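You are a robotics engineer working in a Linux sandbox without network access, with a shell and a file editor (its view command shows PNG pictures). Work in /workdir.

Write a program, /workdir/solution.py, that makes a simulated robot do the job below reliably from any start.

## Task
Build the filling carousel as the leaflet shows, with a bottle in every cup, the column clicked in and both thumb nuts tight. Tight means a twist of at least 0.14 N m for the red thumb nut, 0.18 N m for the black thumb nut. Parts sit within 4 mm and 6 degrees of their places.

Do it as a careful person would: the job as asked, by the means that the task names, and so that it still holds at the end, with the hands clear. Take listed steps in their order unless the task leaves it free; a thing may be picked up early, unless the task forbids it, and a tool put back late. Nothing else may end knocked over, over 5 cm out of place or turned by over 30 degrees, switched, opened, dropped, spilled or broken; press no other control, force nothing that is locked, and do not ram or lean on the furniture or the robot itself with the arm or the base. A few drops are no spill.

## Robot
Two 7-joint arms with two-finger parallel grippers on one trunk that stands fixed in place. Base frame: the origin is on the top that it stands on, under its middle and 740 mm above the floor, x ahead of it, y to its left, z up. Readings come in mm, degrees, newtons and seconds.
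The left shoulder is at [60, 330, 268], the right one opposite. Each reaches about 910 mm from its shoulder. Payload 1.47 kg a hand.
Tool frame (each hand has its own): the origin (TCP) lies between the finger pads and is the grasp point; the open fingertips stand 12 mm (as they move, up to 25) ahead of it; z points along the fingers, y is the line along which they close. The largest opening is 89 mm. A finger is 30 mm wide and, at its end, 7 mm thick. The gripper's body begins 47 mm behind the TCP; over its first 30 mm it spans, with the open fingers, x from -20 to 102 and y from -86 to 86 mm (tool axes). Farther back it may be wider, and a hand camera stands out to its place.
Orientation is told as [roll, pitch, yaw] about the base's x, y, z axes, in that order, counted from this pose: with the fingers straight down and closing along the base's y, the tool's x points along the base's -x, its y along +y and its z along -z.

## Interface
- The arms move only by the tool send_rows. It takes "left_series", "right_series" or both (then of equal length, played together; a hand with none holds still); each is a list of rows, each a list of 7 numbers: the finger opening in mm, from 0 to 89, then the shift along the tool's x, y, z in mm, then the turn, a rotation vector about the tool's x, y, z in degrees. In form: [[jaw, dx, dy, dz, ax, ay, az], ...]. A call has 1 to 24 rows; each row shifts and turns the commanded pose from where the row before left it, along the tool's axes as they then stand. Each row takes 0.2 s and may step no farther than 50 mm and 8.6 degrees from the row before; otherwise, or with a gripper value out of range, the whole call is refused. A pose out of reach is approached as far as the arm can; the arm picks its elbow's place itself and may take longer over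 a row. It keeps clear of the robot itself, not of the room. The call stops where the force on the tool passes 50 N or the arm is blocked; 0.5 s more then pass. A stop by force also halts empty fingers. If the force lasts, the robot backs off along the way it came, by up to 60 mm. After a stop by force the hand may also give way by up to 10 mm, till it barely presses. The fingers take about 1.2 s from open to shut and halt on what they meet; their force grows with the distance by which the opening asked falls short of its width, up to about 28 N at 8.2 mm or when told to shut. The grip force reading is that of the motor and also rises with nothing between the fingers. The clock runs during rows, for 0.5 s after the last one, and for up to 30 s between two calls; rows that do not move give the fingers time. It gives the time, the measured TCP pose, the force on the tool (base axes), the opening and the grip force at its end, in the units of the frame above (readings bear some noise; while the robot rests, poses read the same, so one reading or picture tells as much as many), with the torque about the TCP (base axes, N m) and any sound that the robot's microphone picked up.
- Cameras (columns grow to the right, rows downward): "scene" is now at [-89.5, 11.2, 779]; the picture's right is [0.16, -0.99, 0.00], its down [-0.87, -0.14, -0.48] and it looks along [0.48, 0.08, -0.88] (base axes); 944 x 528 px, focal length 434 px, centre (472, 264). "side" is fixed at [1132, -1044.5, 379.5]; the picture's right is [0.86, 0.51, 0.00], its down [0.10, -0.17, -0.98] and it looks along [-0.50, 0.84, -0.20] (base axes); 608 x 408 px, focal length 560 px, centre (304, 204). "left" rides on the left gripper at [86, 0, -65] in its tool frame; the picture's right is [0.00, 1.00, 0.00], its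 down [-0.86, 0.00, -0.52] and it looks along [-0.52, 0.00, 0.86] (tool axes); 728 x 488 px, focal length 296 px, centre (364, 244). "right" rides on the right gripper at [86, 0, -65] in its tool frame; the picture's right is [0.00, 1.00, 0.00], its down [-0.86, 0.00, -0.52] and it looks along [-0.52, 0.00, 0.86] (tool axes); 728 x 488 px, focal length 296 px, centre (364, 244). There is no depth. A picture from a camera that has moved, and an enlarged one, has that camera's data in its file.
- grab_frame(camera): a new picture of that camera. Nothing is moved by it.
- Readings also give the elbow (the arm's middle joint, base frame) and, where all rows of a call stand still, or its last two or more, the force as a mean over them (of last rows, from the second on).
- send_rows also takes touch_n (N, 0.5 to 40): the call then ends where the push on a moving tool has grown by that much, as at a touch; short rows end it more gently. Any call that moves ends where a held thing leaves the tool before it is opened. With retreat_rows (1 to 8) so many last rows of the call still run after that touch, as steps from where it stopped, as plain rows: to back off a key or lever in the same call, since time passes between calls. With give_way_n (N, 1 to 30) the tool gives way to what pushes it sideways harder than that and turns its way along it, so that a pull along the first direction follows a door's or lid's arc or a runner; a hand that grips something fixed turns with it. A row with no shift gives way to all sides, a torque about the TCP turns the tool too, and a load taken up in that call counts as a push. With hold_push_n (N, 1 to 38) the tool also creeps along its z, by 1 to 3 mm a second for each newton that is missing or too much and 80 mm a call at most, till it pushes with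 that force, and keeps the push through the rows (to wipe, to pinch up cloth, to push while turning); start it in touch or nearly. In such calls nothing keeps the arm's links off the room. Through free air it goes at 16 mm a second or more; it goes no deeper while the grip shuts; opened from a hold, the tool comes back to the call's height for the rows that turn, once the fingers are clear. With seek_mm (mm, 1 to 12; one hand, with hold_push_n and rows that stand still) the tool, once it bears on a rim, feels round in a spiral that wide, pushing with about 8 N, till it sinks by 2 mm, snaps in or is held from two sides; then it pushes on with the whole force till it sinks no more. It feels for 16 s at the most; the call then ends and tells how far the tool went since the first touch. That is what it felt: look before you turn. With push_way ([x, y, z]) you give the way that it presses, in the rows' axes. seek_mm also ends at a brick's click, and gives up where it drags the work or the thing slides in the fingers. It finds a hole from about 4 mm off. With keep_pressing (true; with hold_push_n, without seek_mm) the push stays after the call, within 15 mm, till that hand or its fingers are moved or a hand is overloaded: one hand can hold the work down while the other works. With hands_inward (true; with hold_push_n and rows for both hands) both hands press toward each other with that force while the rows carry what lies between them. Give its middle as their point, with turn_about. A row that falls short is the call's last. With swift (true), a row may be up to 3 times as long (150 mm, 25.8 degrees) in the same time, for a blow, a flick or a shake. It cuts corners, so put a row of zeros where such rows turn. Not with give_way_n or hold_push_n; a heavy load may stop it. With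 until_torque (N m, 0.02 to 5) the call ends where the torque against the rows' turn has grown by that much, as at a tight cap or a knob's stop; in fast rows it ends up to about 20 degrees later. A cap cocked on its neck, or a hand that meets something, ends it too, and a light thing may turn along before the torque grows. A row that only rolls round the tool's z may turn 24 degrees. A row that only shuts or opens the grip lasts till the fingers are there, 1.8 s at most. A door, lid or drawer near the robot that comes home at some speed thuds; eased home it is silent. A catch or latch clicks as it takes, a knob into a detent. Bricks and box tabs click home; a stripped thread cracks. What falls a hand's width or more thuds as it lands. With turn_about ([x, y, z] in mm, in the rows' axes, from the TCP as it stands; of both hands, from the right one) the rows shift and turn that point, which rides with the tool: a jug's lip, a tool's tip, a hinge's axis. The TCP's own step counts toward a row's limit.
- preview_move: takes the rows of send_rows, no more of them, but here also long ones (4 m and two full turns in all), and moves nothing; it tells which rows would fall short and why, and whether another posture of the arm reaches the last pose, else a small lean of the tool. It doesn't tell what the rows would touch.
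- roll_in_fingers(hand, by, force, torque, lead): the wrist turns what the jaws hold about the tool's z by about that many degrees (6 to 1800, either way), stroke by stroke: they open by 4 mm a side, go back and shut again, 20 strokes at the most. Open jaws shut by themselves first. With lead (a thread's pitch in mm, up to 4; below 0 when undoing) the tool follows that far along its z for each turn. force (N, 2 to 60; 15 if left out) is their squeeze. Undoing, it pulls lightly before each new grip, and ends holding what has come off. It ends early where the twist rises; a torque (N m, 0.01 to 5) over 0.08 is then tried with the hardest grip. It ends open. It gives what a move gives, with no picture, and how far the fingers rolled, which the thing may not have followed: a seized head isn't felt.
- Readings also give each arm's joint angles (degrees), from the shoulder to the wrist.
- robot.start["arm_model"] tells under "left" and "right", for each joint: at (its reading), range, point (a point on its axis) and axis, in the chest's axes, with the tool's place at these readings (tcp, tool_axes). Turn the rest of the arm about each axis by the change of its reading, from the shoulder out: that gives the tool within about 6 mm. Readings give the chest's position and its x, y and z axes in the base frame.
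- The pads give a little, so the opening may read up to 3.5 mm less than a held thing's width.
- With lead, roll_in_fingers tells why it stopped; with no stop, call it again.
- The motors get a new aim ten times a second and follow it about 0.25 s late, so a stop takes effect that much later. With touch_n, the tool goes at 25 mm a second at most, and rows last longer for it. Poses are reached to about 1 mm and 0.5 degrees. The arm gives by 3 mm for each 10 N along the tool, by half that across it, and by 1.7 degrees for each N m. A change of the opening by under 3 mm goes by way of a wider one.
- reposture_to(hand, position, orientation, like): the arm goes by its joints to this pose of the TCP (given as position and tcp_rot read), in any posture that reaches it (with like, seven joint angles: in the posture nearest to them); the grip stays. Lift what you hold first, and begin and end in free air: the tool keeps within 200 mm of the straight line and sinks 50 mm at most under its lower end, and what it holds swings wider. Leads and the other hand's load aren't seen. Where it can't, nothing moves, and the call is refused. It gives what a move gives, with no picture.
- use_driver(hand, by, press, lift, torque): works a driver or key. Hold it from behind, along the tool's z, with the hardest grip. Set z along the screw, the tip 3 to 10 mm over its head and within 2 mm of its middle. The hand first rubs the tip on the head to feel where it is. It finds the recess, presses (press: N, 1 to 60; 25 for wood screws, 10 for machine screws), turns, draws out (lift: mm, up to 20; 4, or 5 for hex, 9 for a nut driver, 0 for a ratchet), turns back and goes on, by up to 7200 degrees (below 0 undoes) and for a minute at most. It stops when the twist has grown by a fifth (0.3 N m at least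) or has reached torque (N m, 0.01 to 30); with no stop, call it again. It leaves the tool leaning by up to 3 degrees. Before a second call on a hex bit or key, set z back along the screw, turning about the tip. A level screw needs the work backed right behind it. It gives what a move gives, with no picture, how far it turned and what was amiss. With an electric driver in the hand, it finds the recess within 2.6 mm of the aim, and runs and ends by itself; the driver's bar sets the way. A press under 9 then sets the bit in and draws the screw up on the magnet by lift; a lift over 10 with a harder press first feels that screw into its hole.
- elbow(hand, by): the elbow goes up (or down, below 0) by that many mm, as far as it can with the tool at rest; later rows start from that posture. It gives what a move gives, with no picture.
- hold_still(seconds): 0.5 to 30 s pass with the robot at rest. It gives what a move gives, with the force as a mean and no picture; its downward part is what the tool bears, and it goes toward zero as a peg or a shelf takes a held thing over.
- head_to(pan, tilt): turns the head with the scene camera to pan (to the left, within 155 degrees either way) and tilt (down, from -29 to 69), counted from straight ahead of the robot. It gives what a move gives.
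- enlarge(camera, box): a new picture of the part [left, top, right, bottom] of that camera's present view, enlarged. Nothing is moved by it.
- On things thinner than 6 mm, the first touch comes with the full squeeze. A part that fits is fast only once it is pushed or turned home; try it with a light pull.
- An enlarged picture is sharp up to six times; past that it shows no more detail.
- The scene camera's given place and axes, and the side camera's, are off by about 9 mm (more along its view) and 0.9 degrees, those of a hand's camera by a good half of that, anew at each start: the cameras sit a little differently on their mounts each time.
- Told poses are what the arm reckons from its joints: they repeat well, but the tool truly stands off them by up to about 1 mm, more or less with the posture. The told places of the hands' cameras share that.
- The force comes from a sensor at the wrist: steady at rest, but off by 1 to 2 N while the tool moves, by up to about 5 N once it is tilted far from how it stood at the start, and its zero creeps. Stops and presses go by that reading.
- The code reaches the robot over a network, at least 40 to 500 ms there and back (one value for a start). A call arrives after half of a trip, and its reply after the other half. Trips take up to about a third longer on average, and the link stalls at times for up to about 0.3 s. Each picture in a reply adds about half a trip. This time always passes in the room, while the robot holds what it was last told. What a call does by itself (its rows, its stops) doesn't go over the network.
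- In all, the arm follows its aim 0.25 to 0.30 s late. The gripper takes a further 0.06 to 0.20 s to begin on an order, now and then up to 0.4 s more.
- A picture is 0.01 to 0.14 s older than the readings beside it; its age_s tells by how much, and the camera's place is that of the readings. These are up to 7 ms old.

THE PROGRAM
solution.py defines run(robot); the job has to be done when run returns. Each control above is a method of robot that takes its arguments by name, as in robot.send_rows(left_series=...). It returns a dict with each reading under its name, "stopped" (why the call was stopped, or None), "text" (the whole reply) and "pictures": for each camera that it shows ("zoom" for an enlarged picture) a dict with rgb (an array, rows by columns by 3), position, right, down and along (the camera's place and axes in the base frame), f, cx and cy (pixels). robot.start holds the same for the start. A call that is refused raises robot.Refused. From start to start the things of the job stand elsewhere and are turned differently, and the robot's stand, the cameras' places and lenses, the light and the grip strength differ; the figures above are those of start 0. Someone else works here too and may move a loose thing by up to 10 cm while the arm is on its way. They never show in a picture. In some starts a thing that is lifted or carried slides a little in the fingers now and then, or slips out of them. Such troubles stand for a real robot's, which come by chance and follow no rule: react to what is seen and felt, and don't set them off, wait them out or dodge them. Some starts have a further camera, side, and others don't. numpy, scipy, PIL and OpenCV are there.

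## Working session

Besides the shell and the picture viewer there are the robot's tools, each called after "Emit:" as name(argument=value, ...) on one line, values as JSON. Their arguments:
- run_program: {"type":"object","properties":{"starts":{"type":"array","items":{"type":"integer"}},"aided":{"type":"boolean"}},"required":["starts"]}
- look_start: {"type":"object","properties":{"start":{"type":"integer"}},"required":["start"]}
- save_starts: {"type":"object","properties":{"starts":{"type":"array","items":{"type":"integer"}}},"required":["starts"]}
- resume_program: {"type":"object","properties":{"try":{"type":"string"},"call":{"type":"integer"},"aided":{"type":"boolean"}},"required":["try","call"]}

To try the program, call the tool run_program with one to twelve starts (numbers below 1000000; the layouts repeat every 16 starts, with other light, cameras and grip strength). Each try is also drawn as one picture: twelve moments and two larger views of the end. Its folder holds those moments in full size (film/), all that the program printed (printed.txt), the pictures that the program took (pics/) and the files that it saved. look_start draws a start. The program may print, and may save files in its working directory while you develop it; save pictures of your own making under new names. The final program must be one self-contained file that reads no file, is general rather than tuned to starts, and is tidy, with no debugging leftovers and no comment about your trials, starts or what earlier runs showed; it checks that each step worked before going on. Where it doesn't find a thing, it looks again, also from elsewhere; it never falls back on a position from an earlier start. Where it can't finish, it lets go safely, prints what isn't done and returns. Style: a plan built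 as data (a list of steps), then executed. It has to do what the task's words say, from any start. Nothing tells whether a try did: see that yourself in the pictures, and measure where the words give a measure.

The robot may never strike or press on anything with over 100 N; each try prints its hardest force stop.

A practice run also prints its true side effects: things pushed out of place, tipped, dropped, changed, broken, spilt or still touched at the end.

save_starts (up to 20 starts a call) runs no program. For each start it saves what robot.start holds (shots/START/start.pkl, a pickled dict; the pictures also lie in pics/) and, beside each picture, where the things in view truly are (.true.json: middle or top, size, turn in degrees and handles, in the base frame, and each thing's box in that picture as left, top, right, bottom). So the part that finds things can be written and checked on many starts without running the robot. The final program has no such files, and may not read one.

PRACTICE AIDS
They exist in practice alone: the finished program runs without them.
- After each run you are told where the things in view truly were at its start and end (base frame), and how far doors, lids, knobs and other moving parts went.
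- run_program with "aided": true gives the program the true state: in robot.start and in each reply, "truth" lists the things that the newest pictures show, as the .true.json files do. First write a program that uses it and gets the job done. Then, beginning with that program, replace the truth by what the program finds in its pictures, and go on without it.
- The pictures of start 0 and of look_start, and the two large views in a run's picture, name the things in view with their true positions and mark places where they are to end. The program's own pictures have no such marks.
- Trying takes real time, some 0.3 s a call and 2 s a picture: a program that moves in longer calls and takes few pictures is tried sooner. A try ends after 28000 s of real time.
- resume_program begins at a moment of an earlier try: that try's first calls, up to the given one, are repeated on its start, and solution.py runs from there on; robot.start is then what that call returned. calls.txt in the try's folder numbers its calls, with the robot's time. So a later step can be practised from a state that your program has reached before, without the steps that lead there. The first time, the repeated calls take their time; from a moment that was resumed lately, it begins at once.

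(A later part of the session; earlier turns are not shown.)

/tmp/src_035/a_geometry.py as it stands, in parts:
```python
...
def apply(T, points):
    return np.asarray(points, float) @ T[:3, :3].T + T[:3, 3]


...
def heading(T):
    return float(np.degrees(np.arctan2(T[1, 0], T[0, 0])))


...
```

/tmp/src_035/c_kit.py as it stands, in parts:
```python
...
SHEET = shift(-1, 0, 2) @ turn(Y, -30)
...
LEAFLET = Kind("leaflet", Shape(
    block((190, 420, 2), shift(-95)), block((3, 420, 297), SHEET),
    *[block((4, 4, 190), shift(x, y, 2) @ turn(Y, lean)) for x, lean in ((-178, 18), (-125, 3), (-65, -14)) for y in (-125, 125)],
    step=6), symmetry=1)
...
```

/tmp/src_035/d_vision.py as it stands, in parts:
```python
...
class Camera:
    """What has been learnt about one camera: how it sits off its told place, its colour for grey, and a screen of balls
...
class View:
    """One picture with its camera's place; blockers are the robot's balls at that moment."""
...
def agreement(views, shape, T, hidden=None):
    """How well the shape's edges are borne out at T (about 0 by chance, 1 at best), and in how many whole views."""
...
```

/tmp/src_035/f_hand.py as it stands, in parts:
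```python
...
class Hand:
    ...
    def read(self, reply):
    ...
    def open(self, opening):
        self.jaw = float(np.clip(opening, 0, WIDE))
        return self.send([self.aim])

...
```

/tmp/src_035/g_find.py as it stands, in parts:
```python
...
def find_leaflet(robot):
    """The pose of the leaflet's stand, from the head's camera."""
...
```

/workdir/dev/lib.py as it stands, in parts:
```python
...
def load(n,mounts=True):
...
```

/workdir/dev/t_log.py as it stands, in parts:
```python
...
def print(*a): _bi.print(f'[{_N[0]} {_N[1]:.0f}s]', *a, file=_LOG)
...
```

Emit:
save_starts(starts=[100,101,102,103,104,105,106,107,108,109,110,111,112,113,114,115,116,117,118,119])

```text
shots/100: start.pkl, pics/000_scene.true.json, pics/000_right.true.json, pics/000_left.true.json, pics/000_side.true.json
shots/101: start.pkl, pics/000_scene.true.json, pics/000_right.true.json, pics/000_left.true.json, pics/000_side.true.json
shots/102: start.pkl, pics/000_scene.true.json, pics/000_right.true.json, pics/000_left.true.json, pics/000_side.true.json
shots/103: start.pkl, pics/000_scene.true.json, pics/000_right.true.json, pics/000_left.true.json, pics/000_side.true.json
shots/104: start.pkl, pics/000_scene.true.json, pics/000_right.true.json, pics/000_left.true.json, pics/000_side.true.json
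shots/105: start.pkl, pics/000_scene.true.json, pics/000_right.true.json, pics/000_left.true.json, pics/000_side.true.json
shots/106: start.pkl, pics/000_scene.true.json, pics/000_right.true.json, pics/000_left.true.json, pics/000_side.true.json
shots/107: start.pkl, pics/000_scene.true.json, pics/000_right.true.json, pics/000_left.true.json, pics/000_side.true.json
shots/108: start.pkl, pics/000_scene.true.json, pics/000_right.true.json, pics/000_left.true.json, pics/000_side.true.json
shots/109: start.pkl, pics/000_scene.true.json, pics/000_right.true.json, pics/000_left.true.json, pics/000_side.true.json
shots/110: start.pkl, pics/000_scene.true.json, pics/000_right.true.json, pics/000_left.true.json, pics/000_side.true.json
shots/111: start.pkl, pics/000_scene.true.json, pics/000_right.true.json, pics/000_left.true.json, pics/000_side.true.json
shots/112: start.pkl, pics/000_scene.true.json, pics/000_right.true.json, pics/000_left.true.json, pics/000_side.true.json
shots/113: start.pkl, pics/000_scene.true.json, pics/000_right.true.json, pics/000_left.true.json, pics/000_side.true.json
shots/114: start.pkl, pics/000_scene.true.json, pics/000_right.true.json, pics/000_left.true.json, pics/000_side.true.json
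shots/115: start.pkl, pics/000_scene.true.json, pics/000_right.true.json, pics/000_left.true.json, pics/000_side.true.json
shots/116: start.pkl, pics/000_scene.true.json, pics/000_right.true.json, pics/000_left.true.json, pics/000_side.true.json
shots/117: start.pkl, pics/000_scene.true.json, pics/000_right.true.json, pics/000_left.true.json, pics/000_side.true.json
shots/118: start.pkl, pics/000_scene.true.json, pics/000_right.true.json, pics/000_left.true.json, pics/000_side.true.json
shots/119: start.pkl, pics/000_scene.true.json, pics/000_right.true.json, pics/000_left.true.json, pics/000_side.true.json
```

Emit:
save_starts(starts=[120,121,122,123,124,125,126,127,128,129,130,131,132,133,134,135,136,137,138,139])

```text
shots/120: start.pkl, pics/000_scene.true.json, pics/000_right.true.json, pics/000_left.true.json, pics/000_side.true.json
shots/121: start.pkl, pics/000_scene.true.json, pics/000_right.true.json, pics/000_left.true.json, pics/000_side.true.json
shots/122: start.pkl, pics/000_scene.true.json, pics/000_right.true.json, pics/000_left.true.json, pics/000_side.true.json
shots/123: start.pkl, pics/000_scene.true.json, pics/000_right.true.json, pics/000_left.true.json, pics/000_side.true.json
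shots/124: start.pkl, pics/000_scene.true.json, pics/000_right.true.json, pics/000_left.true.json, pics/000_side.true.json
shots/125: start.pkl, pics/000_scene.true.json, pics/000_right.true.json, pics/000_left.true.json, pics/000_side.true.json
shots/126: start.pkl, pics/000_scene.true.json, pics/000_right.true.json, pics/000_left.true.json, pics/000_side.true.json
shots/127: start.pkl, pics/000_scene.true.json, pics/000_right.true.json, pics/000_left.true.json, pics/000_side.true.json
shots/128: start.pkl, pics/000_scene.true.json, pics/000_right.true.json, pics/000_left.true.json, pics/000_side.true.json
shots/129: start.pkl, pics/000_scene.true.json, pics/000_right.true.json, pics/000_left.true.json, pics/000_side.true.json
shots/130: start.pkl, pics/000_scene.true.json, pics/000_right.true.json, pics/000_left.true.json, pics/000_side.true.json
shots/131: start.pkl, pics/000_scene.true.json, pics/000_right.true.json, pics/000_left.true.json, pics/000_side.true.json
shots/132: start.pkl, pics/000_scene.true.json, pics/000_right.true.json, pics/000_left.true.json, pics/000_side.true.json
shots/133: start.pkl, pics/000_scene.true.json, pics/000_right.true.json, pics/000_left.true.json, pics/000_side.true.json
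shots/134: start.pkl, pics/000_scene.true.json, pics/000_right.true.json, pics/000_left.true.json, pics/000_side.true.json
shots/135: start.pkl, pics/000_scene.true.json, pics/000_right.true.json, pics/000_left.true.json, pics/000_side.true.json
shots/136: start.pkl, pics/000_scene.true.json, pics/000_right.true.json, pics/000_left.true.json, pics/000_side.true.json
shots/137: start.pkl, pics/000_scene.true.json, pics/000_right.true.json, pics/000_left.true.json, pics/000_side.true.json
shots/138: start.pkl, pics/000_scene.true.json, pics/000_right.true.json, pics/000_left.true.json, pics/000_side.true.json
shots/139: start.pkl, pics/000_scene.true.json, pics/000_right.true.json, pics/000_left.true.json, pics/000_side.true.json
```

Emit:
save_starts(starts=[140,141,142,143,144,145,146,147,148,149,150,151,152,153,154,155,156,157,158,159])

```text
shots/140: start.pkl, pics/000_scene.true.json, pics/000_right.true.json, pics/000_left.true.json, pics/000_side.true.json
shots/141: start.pkl, pics/000_scene.true.json, pics/000_right.true.json, pics/000_left.true.json, pics/000_side.true.json
shots/142: start.pkl, pics/000_scene.true.json, pics/000_right.true.json, pics/000_left.true.json, pics/000_side.true.json
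shots/143: start.pkl, pics/000_scene.true.json, pics/000_right.true.json, pics/000_left.true.json, pics/000_side.true.json
shots/144: start.pkl, pics/000_scene.true.json, pics/000_right.true.json, pics/000_left.true.json, pics/000_side.true.json
shots/145: start.pkl, pics/000_scene.true.json, pics/000_right.true.json, pics/000_left.true.json, pics/000_side.true.json
shots/146: start.pkl, pics/000_scene.true.json, pics/000_right.true.json, pics/000_left.true.json, pics/000_side.true.json
shots/147: start.pkl, pics/000_scene.true.json, pics/000_right.true.json, pics/000_left.true.json, pics/000_side.true.json
shots/148: start.pkl, pics/000_scene.true.json, pics/000_right.true.json, pics/000_left.true.json, pics/000_side.true.json
shots/149: start.pkl, pics/000_scene.true.json, pics/000_right.true.json, pics/000_left.true.json, pics/000_side.true.json
shots/150: start.pkl, pics/000_scene.true.json, pics/000_right.true.json, pics/000_left.true.json, pics/000_side.true.json
shots/151: start.pkl, pics/000_scene.true.json, pics/000_right.true.json, pics/000_left.true.json, pics/000_side.true.json
shots/152: start.pkl, pics/000_scene.true.json, pics/000_right.true.json, pics/000_left.true.json, pics/000_side.true.json
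shots/153: start.pkl, pics/000_scene.true.json, pics/000_right.true.json, pics/000_left.true.json, pics/000_side.true.json
shots/154: start.pkl, pics/000_scene.true.json, pics/000_right.true.json, pics/000_left.true.json, pics/000_side.true.json
shots/155: start.pkl, pics/000_scene.true.json, pics/000_right.true.json, pics/000_left.true.json, pics/000_side.true.json
shots/156: start.pkl, pics/000_scene.true.json, pics/000_right.true.json, pics/000_left.true.json, pics/000_side.true.json
shots/157: start.pkl, pics/000_scene.true.json, pics/000_right.true.json, pics/000_left.true.json, pics/000_side.true.json
shots/158: start.pkl, pics/000_scene.true.json, pics/000_right.true.json, pics/000_left.true.json, pics/000_side.true.json
shots/159: start.pkl, pics/000_scene.true.json, pics/000_right.true.json, pics/000_left.true.json, pics/000_side.true.json
```

Emit:
save_starts(starts=[160,161,162,163,164,165,166,167,168,169,170,171,172,173,174,175,176,177,178,179])

```text
shots/160: start.pkl, pics/000_scene.true.json, pics/000_right.true.json, pics/000_left.true.json, pics/000_side.true.json
shots/161: start.pkl, pics/000_scene.true.json, pics/000_right.true.json, pics/000_left.true.json, pics/000_side.true.json
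shots/162: start.pkl, pics/000_scene.true.json, pics/000_right.true.json, pics/000_left.true.json, pics/000_side.true.json
shots/163: start.pkl, pics/000_scene.true.json, pics/000_right.true.json, pics/000_left.true.json, pics/000_side.true.json
shots/164: start.pkl, pics/000_scene.true.json, pics/000_right.true.json, pics/000_left.true.json, pics/000_side.true.json
shots/165: start.pkl, pics/000_scene.true.json, pics/000_right.true.json, pics/000_left.true.json, pics/000_side.true.json
shots/166: start.pkl, pics/000_scene.true.json, pics/000_right.true.json, pics/000_left.true.json, pics/000_side.true.json
shots/167: start.pkl, pics/000_scene.true.json, pics/000_right.true.json, pics/000_left.true.json, pics/000_side.true.json
shots/168: start.pkl, pics/000_scene.true.json, pics/000_right.true.json, pics/000_left.true.json, pics/000_side.true.json
shots/169: start.pkl, pics/000_scene.true.json, pics/000_right.true.json, pics/000_left.true.json, pics/000_side.true.json
shots/170: start.pkl, pics/000_scene.true.json, pics/000_right.true.json, pics/000_left.true.json, pics/000_side.true.json
shots/171: start.pkl, pics/000_scene.true.json, pics/000_right.true.json, pics/000_left.true.json, pics/000_side.true.json
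shots/172: start.pkl, pics/000_scene.true.json, pics/000_right.true.json, pics/000_left.true.json, pics/000_side.true.json
shots/173: start.pkl, pics/000_scene.true.json, pics/000_right.true.json, pics/000_left.true.json, pics/000_side.true.json
shots/174: start.pkl, pics/000_scene.true.json, pics/000_right.true.json, pics/000_left.true.json, pics/000_side.true.json
shots/175: start.pkl, pics/000_scene.true.json, pics/000_right.true.json, pics/000_left.true.json, pics/000_side.true.json
shots/176: start.pkl, pics/000_scene.true.json, pics/000_right.true.json, pics/000_left.true.json, pics/000_side.true.json
shots/177: start.pkl, pics/000_scene.true.json, pics/000_right.true.json, pics/000_left.true.json, pics/000_side.true.json
shots/178: start.pkl, pics/000_scene.true.json, pics/000_right.true.json, pics/000_left.true.json, pics/000_side.true.json
shots/179: start.pkl, pics/000_scene.true.json, pics/000_right.true.json, pics/000_left.true.json, pics/000_side.true.json
```

```bash
cd /workdir; cat > /tmp/st.py <<'EOF'
exec(open('/workdir/dev/lib.py').read())
def tr(n):
    T=[]
    for f in sorted(glob.glob(f'/workdir/shots/{n}/pics/*.true.json')):
        for t in json.load(open(f))['things']:
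            if not any(t['name']==s['name'] and t['centre']==s['centre'] for s in T): T.append(t)
    return T
print(tr(33)[0]); print({t['name'] for t in tr(33)})
ns=sorted((int(n) for n in os.listdir('/workdir/shots')),key=lambda n:(n%16,n))
for n in ns:
    s=pickle.load(open(f'/workdir/shots/{n}/start.pkl','rb'))
    class R: start=s
    try: T=find_leaflet(R)
    except Exception as e: T=np.eye(4)
    v=View(s['pictures']['scene'],Camera('scene'))
    b=[t for t in tr(n) if 'base' in t['name']][0]
    corner=[apply(T@SHEET,np.array([0,y,297])) for y in(-210,210)]
    print(n%16,n,'base',b['centre'],[b[k] for k in b if 'turn' in k or 'yaw' in k],'leaf',T[:2,3].round(),round(heading(T),1),round(agreement([v],LEAFLET.shape,T)[0],2),'corner-shoulder',[round(np.linalg.norm(c-(60,y,268))) for c,y in zip(corner,(-330,330))],'L',np.round(s['left_position']),'R',np.round(s['right_position']),np.round(s['right_joint angles'][:3]),flush=True)
EOF
OMP_NUM_THREADS=1 python3 /tmp/st.py
```

```text
{'name': 'carousel base', 'centre': [386.0, -39.0, 30.0], 'size': [240.0, 176.0, 59.0], 'yaw': 94.0, 'tilt': 0, 'foot_top_z': [0.0, 59.0], 'box': [0, 21, 269, 203]}
{'dust lid', 'strainer', 'turntable', 'thrust ring', 'carousel base', 'square column', 'collar funnel', 'ruled bottle', 'spacer tube', 'index pin', 'funnel arm'}
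0 0 base [433.0, 65.0, 30.0] [91.0] leaf [251.  34.] -0.6 0.5 corner-shoulder [165, 99] L [347. 306. 328.] R [ 665. -330.  216.] [-39.  40.  57.]
0 112 base [433.0, 65.0, 30.0] [91.0] leaf [272.  43.] -0.6 0.52 corner-shoulder [176, 100] L [424. 460. 288.] R [ 550. -330.  216.] [-74.  47.  95.]
0 128 base [433.0, 65.0, 30.0] [91.0] leaf [255.  32.] 0.1 0.57 corner-shoulder [160, 100] L [243. 307. 305.] R [ 665. -330.  216.] [-39.  40.  57.]
0 144 base [433.0, 65.0, 30.0] [91.0] leaf [261.  39.] 0.7 0.57 corner-shoulder [168, 95] L [332. 403. 349.] R [ 550. -330.  216.] [105. -39. -88.]
0 160 base [433.0, 65.0, 30.0] [91.0] leaf [267.  46.] 0.1 0.52 corner-shoulder [178, 95] L [238. 310. 253.] R [ 550. -330.  253.] [104. -35. -86.]
0 176 base [433.0, 65.0, 30.0] [91.0] leaf [257.  36.] -0.1 0.48 corner-shoulder [161, 100] L [247. 304. 319.] R [ 665. -330.  216.] [ 32.  34. -44.]
1 1 base [386.0, -39.0, 30.0] [94.0] leaf [277. -63.] 1.7 0.47 corner-shoulder [90, 199] L [414. 207. 263.] R [ 434. -162.  289.] [ 66. -17. -37.]
1 33 base [386.0, -39.0, 30.0] [94.0] leaf [230. -70.] 1.6 0.56 corner-shoulder [58, 195] L [411. 214. 316.] R [ 449. -112.  276.] [33. -6. -4.]
1 113 base [386.0, -39.0, 30.0] [94.0] leaf [273. -58.] 1.0 0.51 corner-shoulder [91, 189] L [350. 176. 341.] R [ 436. -154.  283.] [ 66. -15. -37.]
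1 129 base [386.0, -39.0, 30.0] [94.0] leaf [265. -67.] -0.2 0.53 corner-shoulder [78, 194] L [406. 222. 315.] R [ 428. -175.  270.] [ 66. -19. -38.]
1 145 base [386.0, -39.0, 30.0] [94.0] leaf [272. -62.] 0.2 0.54 corner-shoulder [88, 191] L [466. 189. 289.] R [382. -85. 337.] [ 45. -14.  -7.]
1 161 base [386.0, -39.0, 30.0] [94.0] leaf [256. -51.] 2.1 0.54 corner-shoulder [86, 183] L [352. 170. 335.] R [ 446. -124.  259.] [ 41.  -7. -12.]
1 177 base [386.0, -39.0, 30.0] [94.0] leaf [266. -52.] 1.5 0.54 corner-shoulder [90, 184] L [357. 162. 325.] R [ 440. -143.  251.] [ 67. -12. -38.]
2 2 base [416.0, 29.0, 30.0] [97.0] leaf [248.  60.] 0.3 0.53 corner-shoulder [183, 74] L [383. 261. 325.] R [ 665. -330.  216.] [-44.  48.  70.]
2 114 base [416.0, 29.0, 30.0] [97.0] leaf [243.  35.] -0.8 0.56 corner-shoulder [161, 93] L [457. 339. 296.] R [ 550. -331.  216.] [105. -39. -88.]
2 130 base [416.0, 29.0, 30.0] [97.0] leaf [246.  45.] 0.1 0.53 corner-shoulder [170, 85] L [349. 305. 332.] R [ 550. -330.  216.] [105. -29. -93.]
2 146 base [416.0, 29.0, 30.0] [97.0] leaf [260.  55.] 0.0 0.54 corner-shoulder [182, 85] L [394. 243. 295.] R [ 665. -330.  216.] [-36.  37.  51.]
2 162 base [416.0, 29.0, 30.0] [97.0] leaf [253.  46.] 0.0 0.55 corner-shoulder [172, 87] L [406. 312. 298.] R [ 665. -330.  216.] [-36.  37.  51.]
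2 178 base [416.0, 29.0, 30.0] [97.0] leaf [266.  42.] 0.9 0.46 corner-shoulder [170, 97] L [343. 311. 349.] R [ 550. -330.  216.] [105. -42. -87.]
3 3 base [415.0, 38.0, 30.0] [90.0] leaf [250.  21.] 0.8 0.53 corner-shoulder [147, 108] L [240. 310. 289.] R [ 549. -330.  216.] [105. -37. -89.]
3 115 base [415.0, 38.0, 30.0] [90.0] leaf [256.  24.] 1.4 0.57 corner-shoulder [152, 108] L [240. 309. 346.] R [ 550. -330.  216.] [105. -42. -87.]
3 131 base [415.0, 38.0, 30.0] [90.0] leaf [257.  20.] 0.7 0.58 corner-shoulder [147, 112] L [319. 335. 256.] R [ 434. -330.  255.] [ 74. -44. -57.]
3 147 base [415.0, 38.0, 30.0] [90.0] leaf [249.  17.] 0.9 0.52 corner-shoulder [142, 112] L [366. 389. 321.] R [ 550. -330.  216.] [105. -42. -87.]
3 163 base [415.0, 38.0, 30.0] [90.0] leaf [274.   7.] 0.1 0.47 corner-shoulder [142, 131] L [380. 375. 326.] R [ 665. -330.  216.] [ 32.  34. -44.]
3 179 base [415.0, 38.0, 30.0] [90.0] leaf [249.   8.] -0.1 0.48 corner-shoulder [138, 118] L [338. 317. 350.] R [ 665. -330.  179.] [-38.  40.  54.]
4 4 base [415.0, 38.0, 30.0] [90.0] leaf [267.  39.] -0.8 0.58 corner-shoulder [171, 99] L [335. 203. 344.] R [ 550. -330.  216.] [105. -39. -88.]
4 100 base [415.0, 38.0, 30.0] [90.0] leaf [257.  30.] -0.7 0.49 corner-shoulder [163, 102] L [403. 351. 261.] R [ 550. -330.  262.] [104. -36. -85.]
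4 116 base [415.0, 38.0, 30.0] [90.0] leaf [248.  37.] 0.5 0.59 corner-shoulder [162, 93] L [467. 308. 309.] R [ 665. -330.  216.] [-40.  41.  59.]
4 132 base [415.0, 38.0, 30.0] [90.0] leaf [282.  32.] 0.9 0.55 corner-shoulder [170, 111] L [369. 279. 303.] R [ 550. -330.  216.] [105. -39. -88.]
4 148 base [415.0, 38.0, 30.0] [90.0] leaf [263.  28.] -0.2 0.53 corner-shoulder [157, 107] L [350. 303. 350.] R [ 665. -330.  216.] [-33.  35.  47.]
4 164 base [415.0, 38.0, 30.0] [90.0] leaf [265.  39.] 0.4 0.52 corner-shoulder [170, 97] L [435. 251. 325.] R [ 665. -329.  217.] [-44.  48.  70.]
5 5 base [377.0, 51.0, 30.0] [86.0] leaf [258.  25.] 1.0 0.51 corner-shoulder [153, 107] L [262. 291. 262.] R [ 434. -330.  262.] [-60. -33.  49.]
5 101 base [377.0, 51.0, 30.0] [86.0] leaf [253.  40.] 0.1 0.5 corner-shoulder [166, 93] L [286. 268. 253.] R [ 434. -330.  253.] [ 70. -41. -56.]
5 117 base [377.0, 51.0, 30.0] [86.0] leaf [261.  53.] 0.1 0.53 corner-shoulder [181, 85] L [394. 404. 288.] R [ 434. -330.  288.] [ 70. -40. -53.]
5 133 base [377.0, 51.0, 30.0] [86.0] leaf [267.  24.] 0.1 0.5 corner-shoulder [157, 110] L [410. 404. 269.] R [ 549. -330.  269.] [104. -40. -83.]
5 149 base [377.0, 51.0, 30.0] [86.0] leaf [246.  28.] -0.8 0.54 corner-shoulder [152, 103] L [358. 294. 350.] R [ 665. -330.  179.] [-38.  40.  54.]
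5 165 base [377.0, 51.0, 30.0] [86.0] leaf [279.  37.] -0.0 0.57 corner-shoulder [172, 106] L [267. 286. 302.] R [ 434. -330.  303.] [ 71. -40. -52.]
6 6 base [478.0, 54.0, 30.0] [179.0] leaf [257.  49.] 0.1 0.54 corner-shoulder [176, 86] L [364. 286. 351.] R [ 550. -331.  216.] [105. -39. -88.]
6 102 base [478.0, 54.0, 30.0] [179.0] leaf [257.  24.] -0.5 0.55 corner-shoulder [152, 109] L [358. 343. 332.] R [ 665. -330.  216.] [ 23.  30. -31.]
6 118 base [478.0, 54.0, 30.0] [179.0] leaf [269.  47.] 0.2 0.57 corner-shoulder [178, 94] L [451. 323. 269.] R [ 550. -331.  269.] [102. -25. -90.]
6 134 base [478.0, 54.0, 30.0] [179.0] leaf [266.  39.] 0.7 0.56 corner-shoulder [170, 100] L [384. 371. 302.] R [ 550. -330.  216.] [105. -39. -88.]
6 150 base [478.0, 54.0, 30.0] [179.0] leaf [250.  31.] 0.0 0.55 corner-shoulder [159, 99] L [413. 339. 271.] R [ 549. -330.  270.] [102. -25. -90.]
6 166 base [478.0, 54.0, 30.0] [179.0] leaf [273.  46.] 0.9 0.52 corner-shoulder [177, 98] L [394. 361. 334.] R [ 550. -330.  216.] [105. -29. -93.]
7 7 base [392.0, 52.0, 30.0] [90.0] leaf [261.  33.] -0.7 0.58 corner-shoulder [162, 102] L [459. 480. 346.] R [ 550. -330.  216.] [-74.  51.  97.]
7 103 base [392.0, 52.0, 30.0] [90.0] leaf [263.  25.] -0.4 0.47 corner-shoulder [155, 114] L [239. 310. 253.] R [ 550. -330.  253.] [104. -36. -86.]
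7 119 base [392.0, 52.0, 30.0] [90.0] leaf [261.  41.] -0.5 0.52 corner-shoulder [170, 95] L [371. 383. 339.] R [ 550. -331.  216.] [105. -29. -93.]
7 135 base [392.0, 52.0, 30.0] [90.0] leaf [248.  32.] 1.1 0.48 corner-shoulder [154, 101] L [219. 324. 271.] R [ 434. -330.  270.] [ 73. -44. -56.]
7 151 base [392.0, 52.0, 30.0] [90.0] leaf [263.  41.] 0.2 0.5 corner-shoulder [170, 96] L [249. 302. 317.] R [ 665. -330.  216.] [-44.  48.  70.]
7 167 base [392.0, 52.0, 30.0] [90.0] leaf [269.  46.] 0.7 0.49 corner-shoulder [177, 94] L [216. 327. 263.] R [ 434. -330.  263.] [-60. -33.  50.]
8 8 base [393.0, 0.0, 30.0] [99.0] leaf [271. -16.] -0.3 0.45 corner-shoulder [121, 149] L [431. 304. 259.] R [ 443. -132.  240.] [ 47.  -8. -19.]
8 104 base [393.0, 0.0, 30.0] [99.0] leaf [248.  -5.] 0.4 0.55 corner-shoulder [122, 134] L [341. 191. 343.] R [ 436. -155.  291.] [ 83. -20. -50.]
8 120 base [393.0, 0.0, 30.0] [99.0] leaf [255.  -8.] -0.5 0.53 corner-shoulder [124, 135] L [390. 249. 298.] R [455. -85. 243.] [28. -1.  4.]
8 136 base [393.0, 0.0, 30.0] [99.0] leaf [254.  -1.] 0.4 0.54 corner-shoulder [127, 129] L [378. 265. 336.] R [ 378. -105.  348.] [ 50. -18. -12.]
8 152 base [393.0, 0.0, 30.0] [99.0] leaf [255. -12.] 0.6 0.58 corner-shoulder [118, 140] L [459. 254. 243.] R [386. -68. 318.] [ 37. -12.   2.]
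8 168 base [393.0, 0.0, 30.0] [99.0] leaf [266.  -6.] -0.2 0.51 corner-shoulder [130, 136] L [415. 205. 244.] R [455. -85. 279.] [26. -3.  5.]
9 9 base [412.0, -13.0, 30.0] [179.0] leaf [253.  47.] -0.2 0.54 corner-shoulder [174, 86] L [246. 304. 285.] R [ 434. -330.  286.] [ 75. -45. -55.]
9 105 base [412.0, -13.0, 30.0] [179.0] leaf [283.  36.] -0.6 0.49 corner-shoulder [174, 112] L [384. 371. 336.] R [ 550. -330.  216.] [105. -29. -93.]
9 121 base [412.0, -13.0, 30.0] [179.0] leaf [274.  36.] -0.3 0.49 corner-shoulder [169, 108] L [349. 404. 343.] R [ 550. -331.  216.] [105. -39. -88.]
9 137 base [412.0, -13.0, 30.0] [179.0] leaf [263.  33.] 0.2 0.55 corner-shoulder [163, 103] L [387. 368. 282.] R [ 434. -330.  281.] [ 75. -44. -56.]
9 153 base [412.0, -13.0, 30.0] [179.0] leaf [260.  41.] 0.0 0.54 corner-shoulder [169, 94] L [368. 395. 307.] R [ 665. -330.  216.] [-39.  40.  57.]
9 169 base [412.0, -13.0, 30.0] [179.0] leaf [245.  33.] 0.6 0.55 corner-shoulder [158, 96] L [344. 309. 341.] R [ 550. -330.  216.] [105. -39. -88.]
10 10 base [451.0, -63.0, 30.0] [-88.0] leaf [269. -52.] 1.2 0.54 corner-shoulder [93, 185] L [402. 230. 315.] R [ 371. -124.  309.] [ 55. -22. -18.]
10 106 base [451.0, -63.0, 30.0] [-88.0] leaf [262. -60.] 0.8 0.54 corner-shoulder [83, 189] L [452. 214. 301.] R [ 375. -113.  319.] [ 54. -20. -16.]
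10 122 base [451.0, -63.0, 30.0] [-88.0] leaf [259. -51.] 1.7 0.53 corner-shoulder [88, 180] L [461. 192. 253.] R [ 367. -136.  322.] [ 59. -25. -22.]
10 138 base [451.0, -63.0, 30.0] [-88.0] leaf [264. -63.] 1.1 0.52 corner-shoulder [82, 192] L [418. 198. 289.] R [ 367. -136.  346.] [ 58. -24. -21.]
10 154 base [451.0, -63.0, 30.0] [-88.0] leaf [271. -52.] 1.2 0.51 corner-shoulder [92, 184] L [406. 221. 254.] R [ 377. -107.  320.] [ 54. -19. -16.]
10 170 base [451.0, -63.0, 30.0] [-88.0] leaf [255. -66.] 1.8 0.53 corner-shoulder [75, 194] L [354. 168. 340.] R [ 359. -155.  349.] [ 61. -28. -23.]
11 11 base [377.0, 53.0, 30.0] [88.0] leaf [246.  29.] 1.2 0.52 corner-shoulder [153, 100] L [432. 347. 250.] R [ 550. -331.  250.] [104. -37. -86.]
11 107 base [377.0, 53.0, 30.0] [88.0] leaf [252.  11.] -1.1 0.51 corner-shoulder [138, 119] L [343. 311. 350.] R [ 665. -330.  216.] [-33.  35.  46.]
11 123 base [377.0, 53.0, 30.0] [88.0] leaf [254.  13.] -0.8 0.57 corner-shoulder [141, 119] L [382. 262. 349.] R [ 665. -330.  216.] [-33.  35.  46.]
11 139 base [377.0, 53.0, 30.0] [88.0] leaf [264.  22.] -0.9 0.53 corner-shoulder [153, 112] L [409. 326. 264.] R [ 550. -330.  264.] [104. -36. -85.]
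11 155 base [377.0, 53.0, 30.0] [88.0] leaf [264.  13.] -0.4 0.51 corner-shoulder [145, 119] L [348. 305. 350.] R [ 550. -330.  216.] [105. -42. -87.]
11 171 base [377.0, 53.0, 30.0] [88.0] leaf [259.  17.] -0.7 0.52 corner-shoulder [149, 113] L [345. 310. 350.] R [ 549. -330.  216.] [105. -42. -87.]
12 12 base [394.0, -60.0, 30.0] [92.0] leaf [247. -69.] 0.6 0.51 corner-shoulder [69, 192] L [336. 201. 344.] R [ 377. -107.  325.] [ 54. -19. -16.]
12 108 base [394.0, -60.0, 30.0] [92.0] leaf [253. -53.] 1.2 0.5 corner-shoulder [81, 183] L [364. 287. 341.] R [389. -48. 321.] [33. -9.  7.]
12 124 base [394.0, -60.0, 30.0] [92.0] leaf [259. -61.] 1.1 0.51 corner-shoulder [80, 192] L [370. 278. 322.] R [453. -93. 246.] [25. -3.  6.]
12 140 base [394.0, -60.0, 30.0] [92.0] leaf [262. -50.] 2.3 0.52 corner-shoulder [92, 183] L [394. 242. 300.] R [386. -68. 330.] [ 39. -12.  -0.]
12 156 base [394.0, -60.0, 30.0] [92.0] leaf [284. -55.] 1.0 0.49 corner-shoulder [101, 191] L [475. 390. 246.] R [ 450. -113.  263.] [34. -6. -4.]
12 172 base [394.0, -60.0, 30.0] [92.0] leaf [264. -62.] 0.1 0.48 corner-shoulder [82, 190] L [361. 290. 328.] R [455. -83. 242.] [26. -1.  6.]
13 13 base [453.0, 34.0, 30.0] [93.0] leaf [252.  19.] -0.2 0.56 corner-shoulder [146, 112] L [241. 308. 290.] R [463. -10. 301.] [29.  7. 10.]
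13 109 base [453.0, 34.0, 30.0] [93.0] leaf [239.  -1.] -1.3 0.53 corner-shoulder [126, 124] L [277. 277. 252.] R [462.  10. 278.] [29. 10. 12.]
13 125 base [453.0, 34.0, 30.0] [93.0] leaf [257. -11.] -0.5 0.54 corner-shoulder [118, 141] L [433. 330. 262.] R [458.  67. 263.] [41. 17.  5.]
13 141 base [453.0, 34.0, 30.0] [93.0] leaf [261.  12.] -0.3 0.58 corner-shoulder [142, 120] L [254. 298. 302.] R [462.  26. 262.] [31. 12. 11.]
13 157 base [453.0, 34.0, 30.0] [93.0] leaf [239. -15.] -0.6 0.47 corner-shoulder [110, 140] L [231. 316. 307.] R [462. -11. 330.] [26.  7. 14.]
13 173 base [453.0, 34.0, 30.0] [93.0] leaf [251.  -8.] 0.2 0.51 corner-shoulder [120, 136] L [254. 298. 250.] R [528.  11. 266.] [19. 22. 21.]
14 14 base [512.0, 10.0, 30.0] [85.0] leaf [272.  -6.] 1.1 0.51 corner-shoulder [131, 141] L [395. 241. 322.] R [462. -26. 332.] [25.  5. 13.]
14 110 base [512.0, 10.0, 30.0] [85.0] leaf [254.  -7.] -0.4 0.57 corner-shoulder [121, 136] L [380. 264. 351.] R [389. -45. 318.] [36. -9.  4.]
14 126 base [512.0, 10.0, 30.0] [85.0] leaf [269.  -7.] 0.4 0.58 corner-shoulder [129, 141] L [394. 360. 321.] R [388. -57. 302.] [ 36. -10.   4.]
14 142 base [512.0, 10.0, 30.0] [85.0] leaf [257. -17.] 0.6 0.56 corner-shoulder [116, 148] L [292. 260. 294.] R [387. -62. 301.] [ 38. -11.   1.]
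14 158 base [512.0, 10.0, 30.0] [85.0] leaf [244.   1.] -0.2 0.6 corner-shoulder [127, 126] L [378. 267. 347.] R [459. -61. 262.] [29.  1.  5.]
14 174 base [512.0, 10.0, 30.0] [85.0] leaf [259.  -6.] 0.8 0.55 corner-shoulder [124, 138] L [367. 282. 303.] R [380. -93. 328.] [ 50. -16. -12.]
15 15 base [388.0, 53.0, 30.0] [89.0] leaf [272.  48.] 0.9 0.58 corner-shoulder [177, 95] L [388. 252. 294.] R [ 550. -330.  295.] [106. -41. -80.]
15 111 base [388.0, 53.0, 30.0] [89.0] leaf [242.  18.] 0.1 0.49 corner-shoulder [141, 111] L [351. 301. 350.] R [ 550. -330.  216.] [104. -36. -90.]
15 127 base [388.0, 53.0, 30.0] [89.0] leaf [284.  41.] -0.1 0.43 corner-shoulder [177, 111] L [366. 283. 350.] R [ 665. -330.  216.] [ 36.  37. -51.]
15 143 base [388.0, 53.0, 30.0] [89.0] leaf [257.  35.] 0.6 0.5 corner-shoulder [165, 96] L [388. 253. 350.] R [ 550. -330.  216.] [105. -39. -88.]
15 159 base [388.0, 53.0, 30.0] [89.0] leaf [269.  22.] 0.5 0.49 corner-shoulder [154, 114] L [384. 258. 350.] R [ 665. -330.  179.] [-38.  40.  54.]
15 175 base [388.0, 53.0, 30.0] [89.0] leaf [234.  35.] 0.6 0.48 corner-shoulder [156, 91] L [381. 264. 305.] R [ 550. -330.  216.] [105. -42. -87.]
```

```bash
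cd /workdir; cat > /tmp/lf.py <<'EOF'
exec(open('/workdir/dev/lib.py').read())
out=[]
for r in sorted(glob.glob('/workdir/runs/0*')):
    ns=sorted(int(os.path.basename(f)[:-4]) for f in glob.glob(r+'/views/*.pkl'))
    if len(ns)<40: continue
    try:
        P=[[T for k,T,b in pickle.load(open(f'{r}/views/{n}.pkl','rb'))['things'] if k=='leaflet'][0] for n in (ns[0],ns[-1])]
    except Exception as e: continue
    n=int(r.split('start')[1]); out.append((n%16,n,os.path.basename(r)[:3],P[0][:2,3].round(),P[1][:2,3].round(1),round(heading(P[1]),1)))
for o in sorted(out,key=lambda o:o[:3]): print(*o)
EOF
OMP_NUM_THREADS=1 python3 /tmp/lf.py; cat src/d_vision.py
```

```text
0 0 016 [251.  34.] [257.1  38.9] -0.2
0 16 023 [267.  48.] [258.8  36.7] 0.1
0 16 026 [267.  48.] [259.4  35.8] -0.1
1 17 027 [276. -67.] [263.6 -60.2] 1.7
1 17 031 [263. -60.] [263.5 -60. ] 1.5
2 2 016 [248.  60.] [259.2  52.7] -0.2
2 2 019 [248.  60.] [259.5  52.9] -0.2
2 18 030 [257.  34.] [260.5  33.9] -0.6
3 3 013 [250.  21.] [257.2  15.1] -0.2
3 19 035 [265.  -3.] [254.8  15.6] 0.3
4 4 022 [267.  39.] [257.8  36.4] -0.1
5 21 030 [259.  45.] [253.7  32.7] -0.4
6 22 035 [259.  41.] [259.4  38. ] -0.0
7 7 016 [261.  33.] [260.3  38.3] -0.1
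7 7 019 [261.  33.] [260.5  38.7] 0.0
7 23 030 [258.  38.] [260.3  37.1] -0.1
8 24 035 [247.   9.] [255.4  -1.7] -0.8
9 25 030 [247.  43.] [259.   37.9] -0.1
9 25 032 [259.  38.] [259.   37.9] -0.1
10 10 022 [269. -52.] [265.2 -60.7] 1.1
10 26 035 [267. -41.] [265.6 -56.5] 1.6
12 28 036 [265. -67.] [265.2 -56.8] 2.0
15 15 016 [271.  48.] [259.   36.2] 0.5
15 31 023 [269.  58.] [256.2  41.1] 0.7
15 31 026 [269.  64.] [256.   54.5] 0.4
15 47 027 [257.  47.] [256.   39.3] 1.4
15 47 029 [256.  39.] [248.1  46.8] 0.3


# ---------------------------------------------------------------- pictures

RIM = np.array([turn(Z, degrees)[:2, 0] for degrees in range(0, 360, 30)])


class Camera:
    """What has been learnt about one camera: how it sits off its told place, its colour for grey, and a screen of balls
    that stands in its way."""

    def __init__(self, name):
        self.name = name
        self.mount = np.zeros(6)
        self.white = np.ones(3)
        self.screen = np.zeros((0, 4))


class View:
    """One picture with its camera's place; blockers are the robot's balls at that moment."""

    def __init__(self, picture, camera, blockers=None):
        self.camera, self.rgb, self.f = camera, picture["rgb"], picture["f"]
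        self.centre = np.array([picture["cx"], picture["cy"]]) - 0.5
        self.size = np.array(self.rgb.shape[1::-1])
        left, _, right = np.linalg.svd(np.array([picture["right"], picture["down"], picture["along"]]).T)
        self.told = pose(picture["position"], left @ right)
        self.blockers = np.zeros((0, 4)) if blockers is None else blockers
        self.update()

    @cached_property
    def halved(self):
        view = copy.copy(self)
        view.__dict__ = {name: vars(self)[name] for name in ("camera", "told", "blockers")}
        view.rgb = cv2.resize(self.rgb[:self.size[1] // 2 * 2, :self.size[0] // 2 * 2], None, fx=0.5, fy=0.5, interpolation=cv2.INTER_AREA)
        view.f, view.centre, view.size = self.f / 2, (self.centre - 0.5) / 2, self.size // 2
        view.update()
        return view

    def at_most(self, scale, point):
        """This view, shrunk till it has no more than so many pixels to the millimetre at the point."""
        return self.halved.at_most(scale, point) if self.scale(point) > scale and self.size[1] > 100 else self

    def update(self):
        if "halved" in vars(self):
            self.halved.update()
        self.frame = nudge(self.told, self.camera.mount)
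        self.back, self.eye = inverse(self.frame), self.frame[:3, 3]
        self.depths = np.full(self.size[::-1] // 4 + 1, 1e4, np.float32)
        local = placed(self.back, np.vstack([self.blockers, self.camera.screen]))
        centres, radii = local[:, :3], local[:, 3]
        across = unit(np.cross(centres, (1, 0.3, 0.1)))
        round_about = RIM[:, :1] * across[:, None] + RIM[:, 1:] * np.cross(unit(centres), across)[:, None]
        reach = (radii + 1) / np.sqrt(np.maximum((centres ** 2).sum(1) - radii ** 2, 1))
        rays = unit(centres)[:, None] + 1.03 * reach[:, None, None] * round_about
        rims = rays[..., :2] / np.maximum(rays[..., 2:], 0.05) * self.f + self.centre
        shown = (centres[:, 2] > 8) & (rims.max(1) > 0).all(1) & (rims.min(1) < self.size).all(1)
        for k in sorted(np.flatnonzero(shown), key=lambda k: -centres[k, 2]):
            cv2.fillConvexPoly(self.depths, cv2.convexHull(rims[k].astype(np.int32)), float(centres[k, 2]), shift=2)

    def project(self, points):
        local = apply(self.back, points)
        return local[..., :2] / np.maximum(local[..., 2:], 1) * self.f + self.centre

    def scale(self, point):
        """Pixels to the millimetre at this point."""
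        return self.f / np.maximum(apply(self.back, point)[..., 2], 20)

    def shows(self, points, margin=4):
        """Which points lie in the picture and not behind the robot."""
        pixels, depth = self.project(points), apply(self.back, points)[..., 2]
        inside = (pixels > margin).all(-1) & (pixels < self.size - 1 - margin).all(-1) & (depth > 20)
        return inside & (depth < lookup(self.depths, pixels / 4))

    @cached_property
    def slopes(self):
        image = cv2.GaussianBlur(np.sqrt(self.rgb.astype(np.float32) + 4) * 16, (0, 0), 0.8)
        return [cv2.Scharr(image, cv2.CV_32F, *order) / 32 for order in ((1, 0), (0, 1))]

    @cached_property
    def grain(self):
        """The slope at which an edge counts half."""
        return max(2.5 * float(np.median(np.sqrt(sum(s[::4, ::4] ** 2 for s in self.slopes).sum(2)))), 2.0)

    @cached_property
    def field(self):
        """At each pixel, how clear its edge is (length) and twice the direction of its slope (angle)."""
        doubled = ((self.slopes[0] + 1j * self.slopes[1]) ** 2).sum(2)
        return (doubled / (np.abs(doubled) + self.grain ** 2)).astype(np.complex64)

    @cached_property
    def busy(self):
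        return cv2.GaussianBlur(np.abs(self.field), (0, 0), 3)

    def tints(self, pixels):
        """Hue, saturation and brightness at these pixels."""
        rgb = lookup(self.smooth, pixels).reshape(1, -1, 3) / self.camera.white
        return cv2.cvtColor(rgb.astype(np.float32), cv2.COLOR_RGB2HSV)[0].T

    @cached_property
    def smooth(self):
        return cv2.blur(self.rgb, (3, 3))

    def edges_across(self, pixels, normals, reach):
        """For each pixel, the offsets along its normal of the clearest edges within reach, and how clear they are."""
        stride = max(0.5, reach / 24)
        offsets = np.arange(-reach - stride, reach + 1.5 * stride, stride)
        probes = (pixels[:, None] + normals[:, None] * offsets[:, None]).astype(np.float32)
        along = np.c_[-normals[:, 1], normals[:, 0]][:, None].astype(np.float32)
        dx, dy = (sum(cv2.remap(s, probes + k * along, None, cv2.INTER_LINEAR) for k in (-1.5, 0, 1.5)) / 3 for s in self.slopes)
        nx, ny = normals.T[:, :, None, None].astype(np.float32)
        across, lengthwise = ((dx * nx + dy * ny) ** 2).sum(2), ((dx * ny - dy * nx) ** 2).sum(2)
        slope = np.sqrt(across)
        peak = (slope[:, 1:-1] >= slope[:, 2:]) & (slope[:, 1:-1] > slope[:, :-2])
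        clear = np.maximum(across - 2 * lengthwise, 0) / (across + self.grain ** 2) * (0.6 + 0.4 * slope / (slope + 5 * self.grain))
        clear = clear[:, 1:-1] * peak
        best = np.argsort(-clear, axis=1)[:, :5]
        before, top, after = (np.take_along_axis(slope, best + k, 1) for k in range(3))
        fine = np.clip((before - after) / np.minimum(before - 2 * top + after, -1e-6), -1, 1) * stride / 2
        return offsets[best + 1] + fine, np.take_along_axis(clear, best, 1)


def lookup(image, pixels):
    columns = np.clip(pixels[..., 0] + 0.5, 0, image.shape[1] - 1).astype(np.intp)
    rows = np.clip(pixels[..., 1] + 0.5, 0, image.shape[0] - 1).astype(np.intp)
    return image[rows, columns]


def seen_edges(view, shape, T, hidden=None):
    """The shape's edge points that the view shows (in the shape's frame), with their pixels and normals."""
    points, tangents = shape.edges(apply(inverse(T), view.eye))
    placed_points = apply(T, points)
    keep = view.shows(placed_points)
    if hidden and keep.any():
        keep[keep] = ~hidden(placed_points[keep], view.eye)
    pixels = view.project(placed_points[keep])
    along = unit(view.project(apply(T, points[keep] + 0.1 * tangents[keep])) - pixels)
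    return points[keep], pixels, np.c_[-along[:, 1], along[:, 0]], len(points)


def evenness(normals):
    """Weights that let edges of a rare direction count for more than those of a common one."""
    alike = np.abs(normals @ normals[::max(1, len(normals) // 60)].T) ** 8
    weights = 1 / np.sqrt(alike.mean(1) + 0.03)
    return weights / weights.sum()


def slide_rates(view, points, normals):
    """How far each point's pixel goes along its normal for each mm that the point moves, in the camera's axes."""
    local = apply(view.back, points)
    rates = np.c_[normals, -(normals * local[:, :2]).sum(1) / local[:, 2]]
    return rates * view.f / local[:, 2:], local


# ---------------------------------------------------------------- fitting a shape to pictures

def fit(views, shape, start, spread, hidden=None, reaches=(5.0, 2.0, 0.8), axes=None, mount=False):
    """The pose near start at which the shape's edges lie best on those in the views.

    spread: how far the pose may plausibly be off, as three shifts and three turns, along the axes of the
    frame axes (the base's, at the shape's middle, unless given). With mount, the camera's seat is fitted too.
    """
    axes = pose(apply(start, shape.middle)) if axes is None else axes
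    stiffness = np.r_[1 / np.maximum(spread, 1e-3) ** 2, [1 / 4 ** 2, 1 / 4 ** 2, 1 / 9 ** 2, 3, 3, 3] * mount]
    camera, inside = views[0].camera, inverse(axes) @ start
    state = np.r_[np.zeros(6), camera.mount if mount else []]
    for reach in reaches:
        moved = nudge(axes, state)
        T, blocks = moved @ inside, []
        for view in views:
            view = view.at_most(max(14 / reach, 1.5), apply(T, shape.middle))
            points, pixels, normals, _ = seen_edges(view, shape, T, hidden)
            if len(points) < 8:
                continue
            scale = float(view.scale(apply(T, shape.middle)))
            offsets, clear = view.edges_across(pixels, normals, max(2.0, reach * scale))
            rates, local = slide_rates(view, apply(T, points), normals)
            pull = rates @ (view.back @ moved)[:3, :3]
            columns = [pull, np.radians(np.cross(apply(inside, points), pull))]
            columns += [-rates, -np.radians(np.cross(local, rates))] * mount
            sharp = np.full(len(points), np.hypot(0.5, 0.2 * scale))
            blocks.append((np.hstack(columns), offsets, clear, sharp, np.full(len(points), reach * scale / 2)))
        if not blocks:
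            break
        rates, offsets, clear, sharp, wide = (np.concatenate(part) for part in zip(*blocks))
        step = np.zeros(len(state))
        for share in (1, 1, 0.8, 0.65, 0.5, 0.4, 0.4):
            window = np.maximum(wide * share, sharp)
            votes = clear * np.exp(-0.5 * ((offsets - (rates @ step)[:, None]) / window[:, None]) ** 2)
            total = votes.sum(1)
            weights = total / (total + 0.15) / (8 * window * sharp)
            wanted = (votes * offsets).sum(1) / (total + 1e-9)
            step = np.linalg.solve(rates.T @ (rates * weights[:, None]) + np.diag(stiffness),
                                   rates.T @ (weights * wanted) - stiffness * state)
        state = state + step
        if mount:
            camera.mount = state[6:]
            for view in views:
                view.update()
    return nudge(axes, state) @ inside


@lru_cache(maxsize=None)
def template(shape, azimuth, elevation):
    """A thinned set of the edges that are seen from far off in this direction, with their weights."""
    way = apply(turn(Z, azimuth) @ turn(Y, -elevation), X)
    points, tangents = shape.edges(shape.middle + max(400, 2 * shape.radius) * way)
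    every = max(1, len(points) // int(50 + shape.radius))
    points, tangents = points[::every], tangents[::every]
    return points, tangents, evenness(unit(np.cross(tangents, way)))


def sweep(view, shape, T, spots):
    """How well the shape's edges agree with the view when it is shifted from T by each of these nearby spots."""
    centre = spots.mean(0)
    way = unit(apply(inverse(T), view.eye - centre) - shape.middle)
    points, tangents, weights = template(shape, 15 * round(np.degrees(np.arctan2(way[1], way[0])) / 15),
                                         10 * round(np.degrees(np.arcsin(way[2])) / 10))
    ends = [view.project(apply(T, points + k * tangents) + centre) for k in (0, 1)]
    along = unit(ends[1] - ends[0]) @ (1, 1j)
    local = (apply(view.back @ T, points).astype(np.float32).T[:, None]
             + (spots @ view.back[:3, :3].T).astype(np.float32).T[:, :, None])
    near = np.float32(view.f) / np.maximum(local[2], 1)
    pixels = np.stack([local[0] * near + np.float32(view.centre[0]), local[1] * near + np.float32(view.centre[1])], -1)
    found = cv2.remap(view.field.view(np.float32).reshape(*view.field.shape, 2), pixels, None, cv2.INTER_LINEAR)
    return (found.view(np.complex64)[..., 0] @ (-np.conj(along) ** 2 * weights).astype(np.complex64)).real


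def choose_views(views, weights, most):
    """The weights (views by places) with all set to zero but the best few for each place, one from each standpoint."""
    weights = weights + 1e-6 * np.arange(len(views))[:, None] * (weights > 0)
    eyes = np.array([view.eye for view in views])
    weights = weights * (weights >= np.array([weights[same].max(0) for same in cdist(eyes, eyes) < 5]))
    return weights * (weights >= np.sort(weights, axis=0)[-min(most, len(views))])


def best_views(views, points, most=6):
    """The views that show these points best."""
    weights = np.array([[view.shows(points).mean() ** 2 * np.sqrt(view.scale(points.mean(0)))] for view in views])
    return [view for view, weight in zip(views, choose_views(views, weights, most)[:, 0]) if weight > 0.02]


def tally(views, shape, stances, spots, scale=1.3):
    """For each stance and each spot, how well the shape's edges agree with the views when it is shifted there."""
    tiles = np.unique(spots[:, :2] // 120, axis=0, return_inverse=True)[1].ravel()
    middles = spots + np.mean([apply(T, shape.middle) for T in stances], axis=0)
    ends = middles[:, None] + min(0.6 * shape.radius, 30) * np.array([0 * X, X, -X, Y, -Y, Z])
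    weights = np.array([view.shows(ends).mean(1) ** 3 * np.sqrt(np.minimum(view.scale(middles), 1.5)) for view in views])
    weights = choose_views(views, weights * (weights > 0.1), 4)
    scores = np.zeros((len(stances), len(spots)), np.float32)
    for view, weight in zip(views, weights):
        for tile in np.unique(tiles[weight > 0]):
            some = np.flatnonzero((tiles == tile) & (weight > 0))
            coarse = view.at_most(scale, middles[some].mean(0))
            for k, T in enumerate(stances):
                scores[k, some] += weight[some] * sweep(coarse, shape, T, spots[some])
    return scores / (weights.sum(0) + 0.3)


def search(views, shape, stances, spots, most):
    """The best poses of the shape in different places, as (score, pose), over all stances shifted by all spots."""
    scores = tally(views, shape, stances, spots)
    return [(float(scores[:, k].max()), shift(*spots[k]) @ stances[scores[:, k].argmax()]) for k in peaks(scores.max(0), spots, most)]


def peaks(scores, spots, most):
    """The indices of the best few spots that lie apart from each other."""
    found = []
    while len(found) < most and scores.max(initial=0) > 0:
        found.append(scores.argmax())
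        scores = scores * (np.linalg.norm(spots - spots[found[-1]], axis=1) >= 12)
    return found


def grid(low, high, step):
    xs, ys = np.meshgrid(*(np.arange(a, b + step / 2, step) for a, b in zip(low, high)))
    return np.c_[xs.ravel(), ys.ravel(), np.zeros(xs.size)]


def agreement(views, shape, T, hidden=None):
    """How well the shape's edges are borne out at T (about 0 by chance, 1 at best), and in how many whole views."""
    total = weight = seen = 0.0
    for view in views:
        view = view.at_most(3.0, apply(T, shape.middle))
        points, pixels, normals, whole = seen_edges(view, shape, T, hidden)
        if len(points) >= max(8, 0.15 * whole):
            scale = float(view.scale(apply(T, shape.middle)))
            slack = max(0.5, 0.3 * scale)
            doubled = (normals @ (1, 1j)) ** 2
            found = np.max([(lookup(view.field, pixels + k * slack * normals) * doubled.conj()).real for k in (-1, 0, 1)], axis=0)
            share = len(points) / whole * min(scale, 1.5)
            total, weight, seen = total + share * (found @ evenness(normals)), weight + share, seen + len(points) / whole
    return total / (weight + 0.1), seen
```

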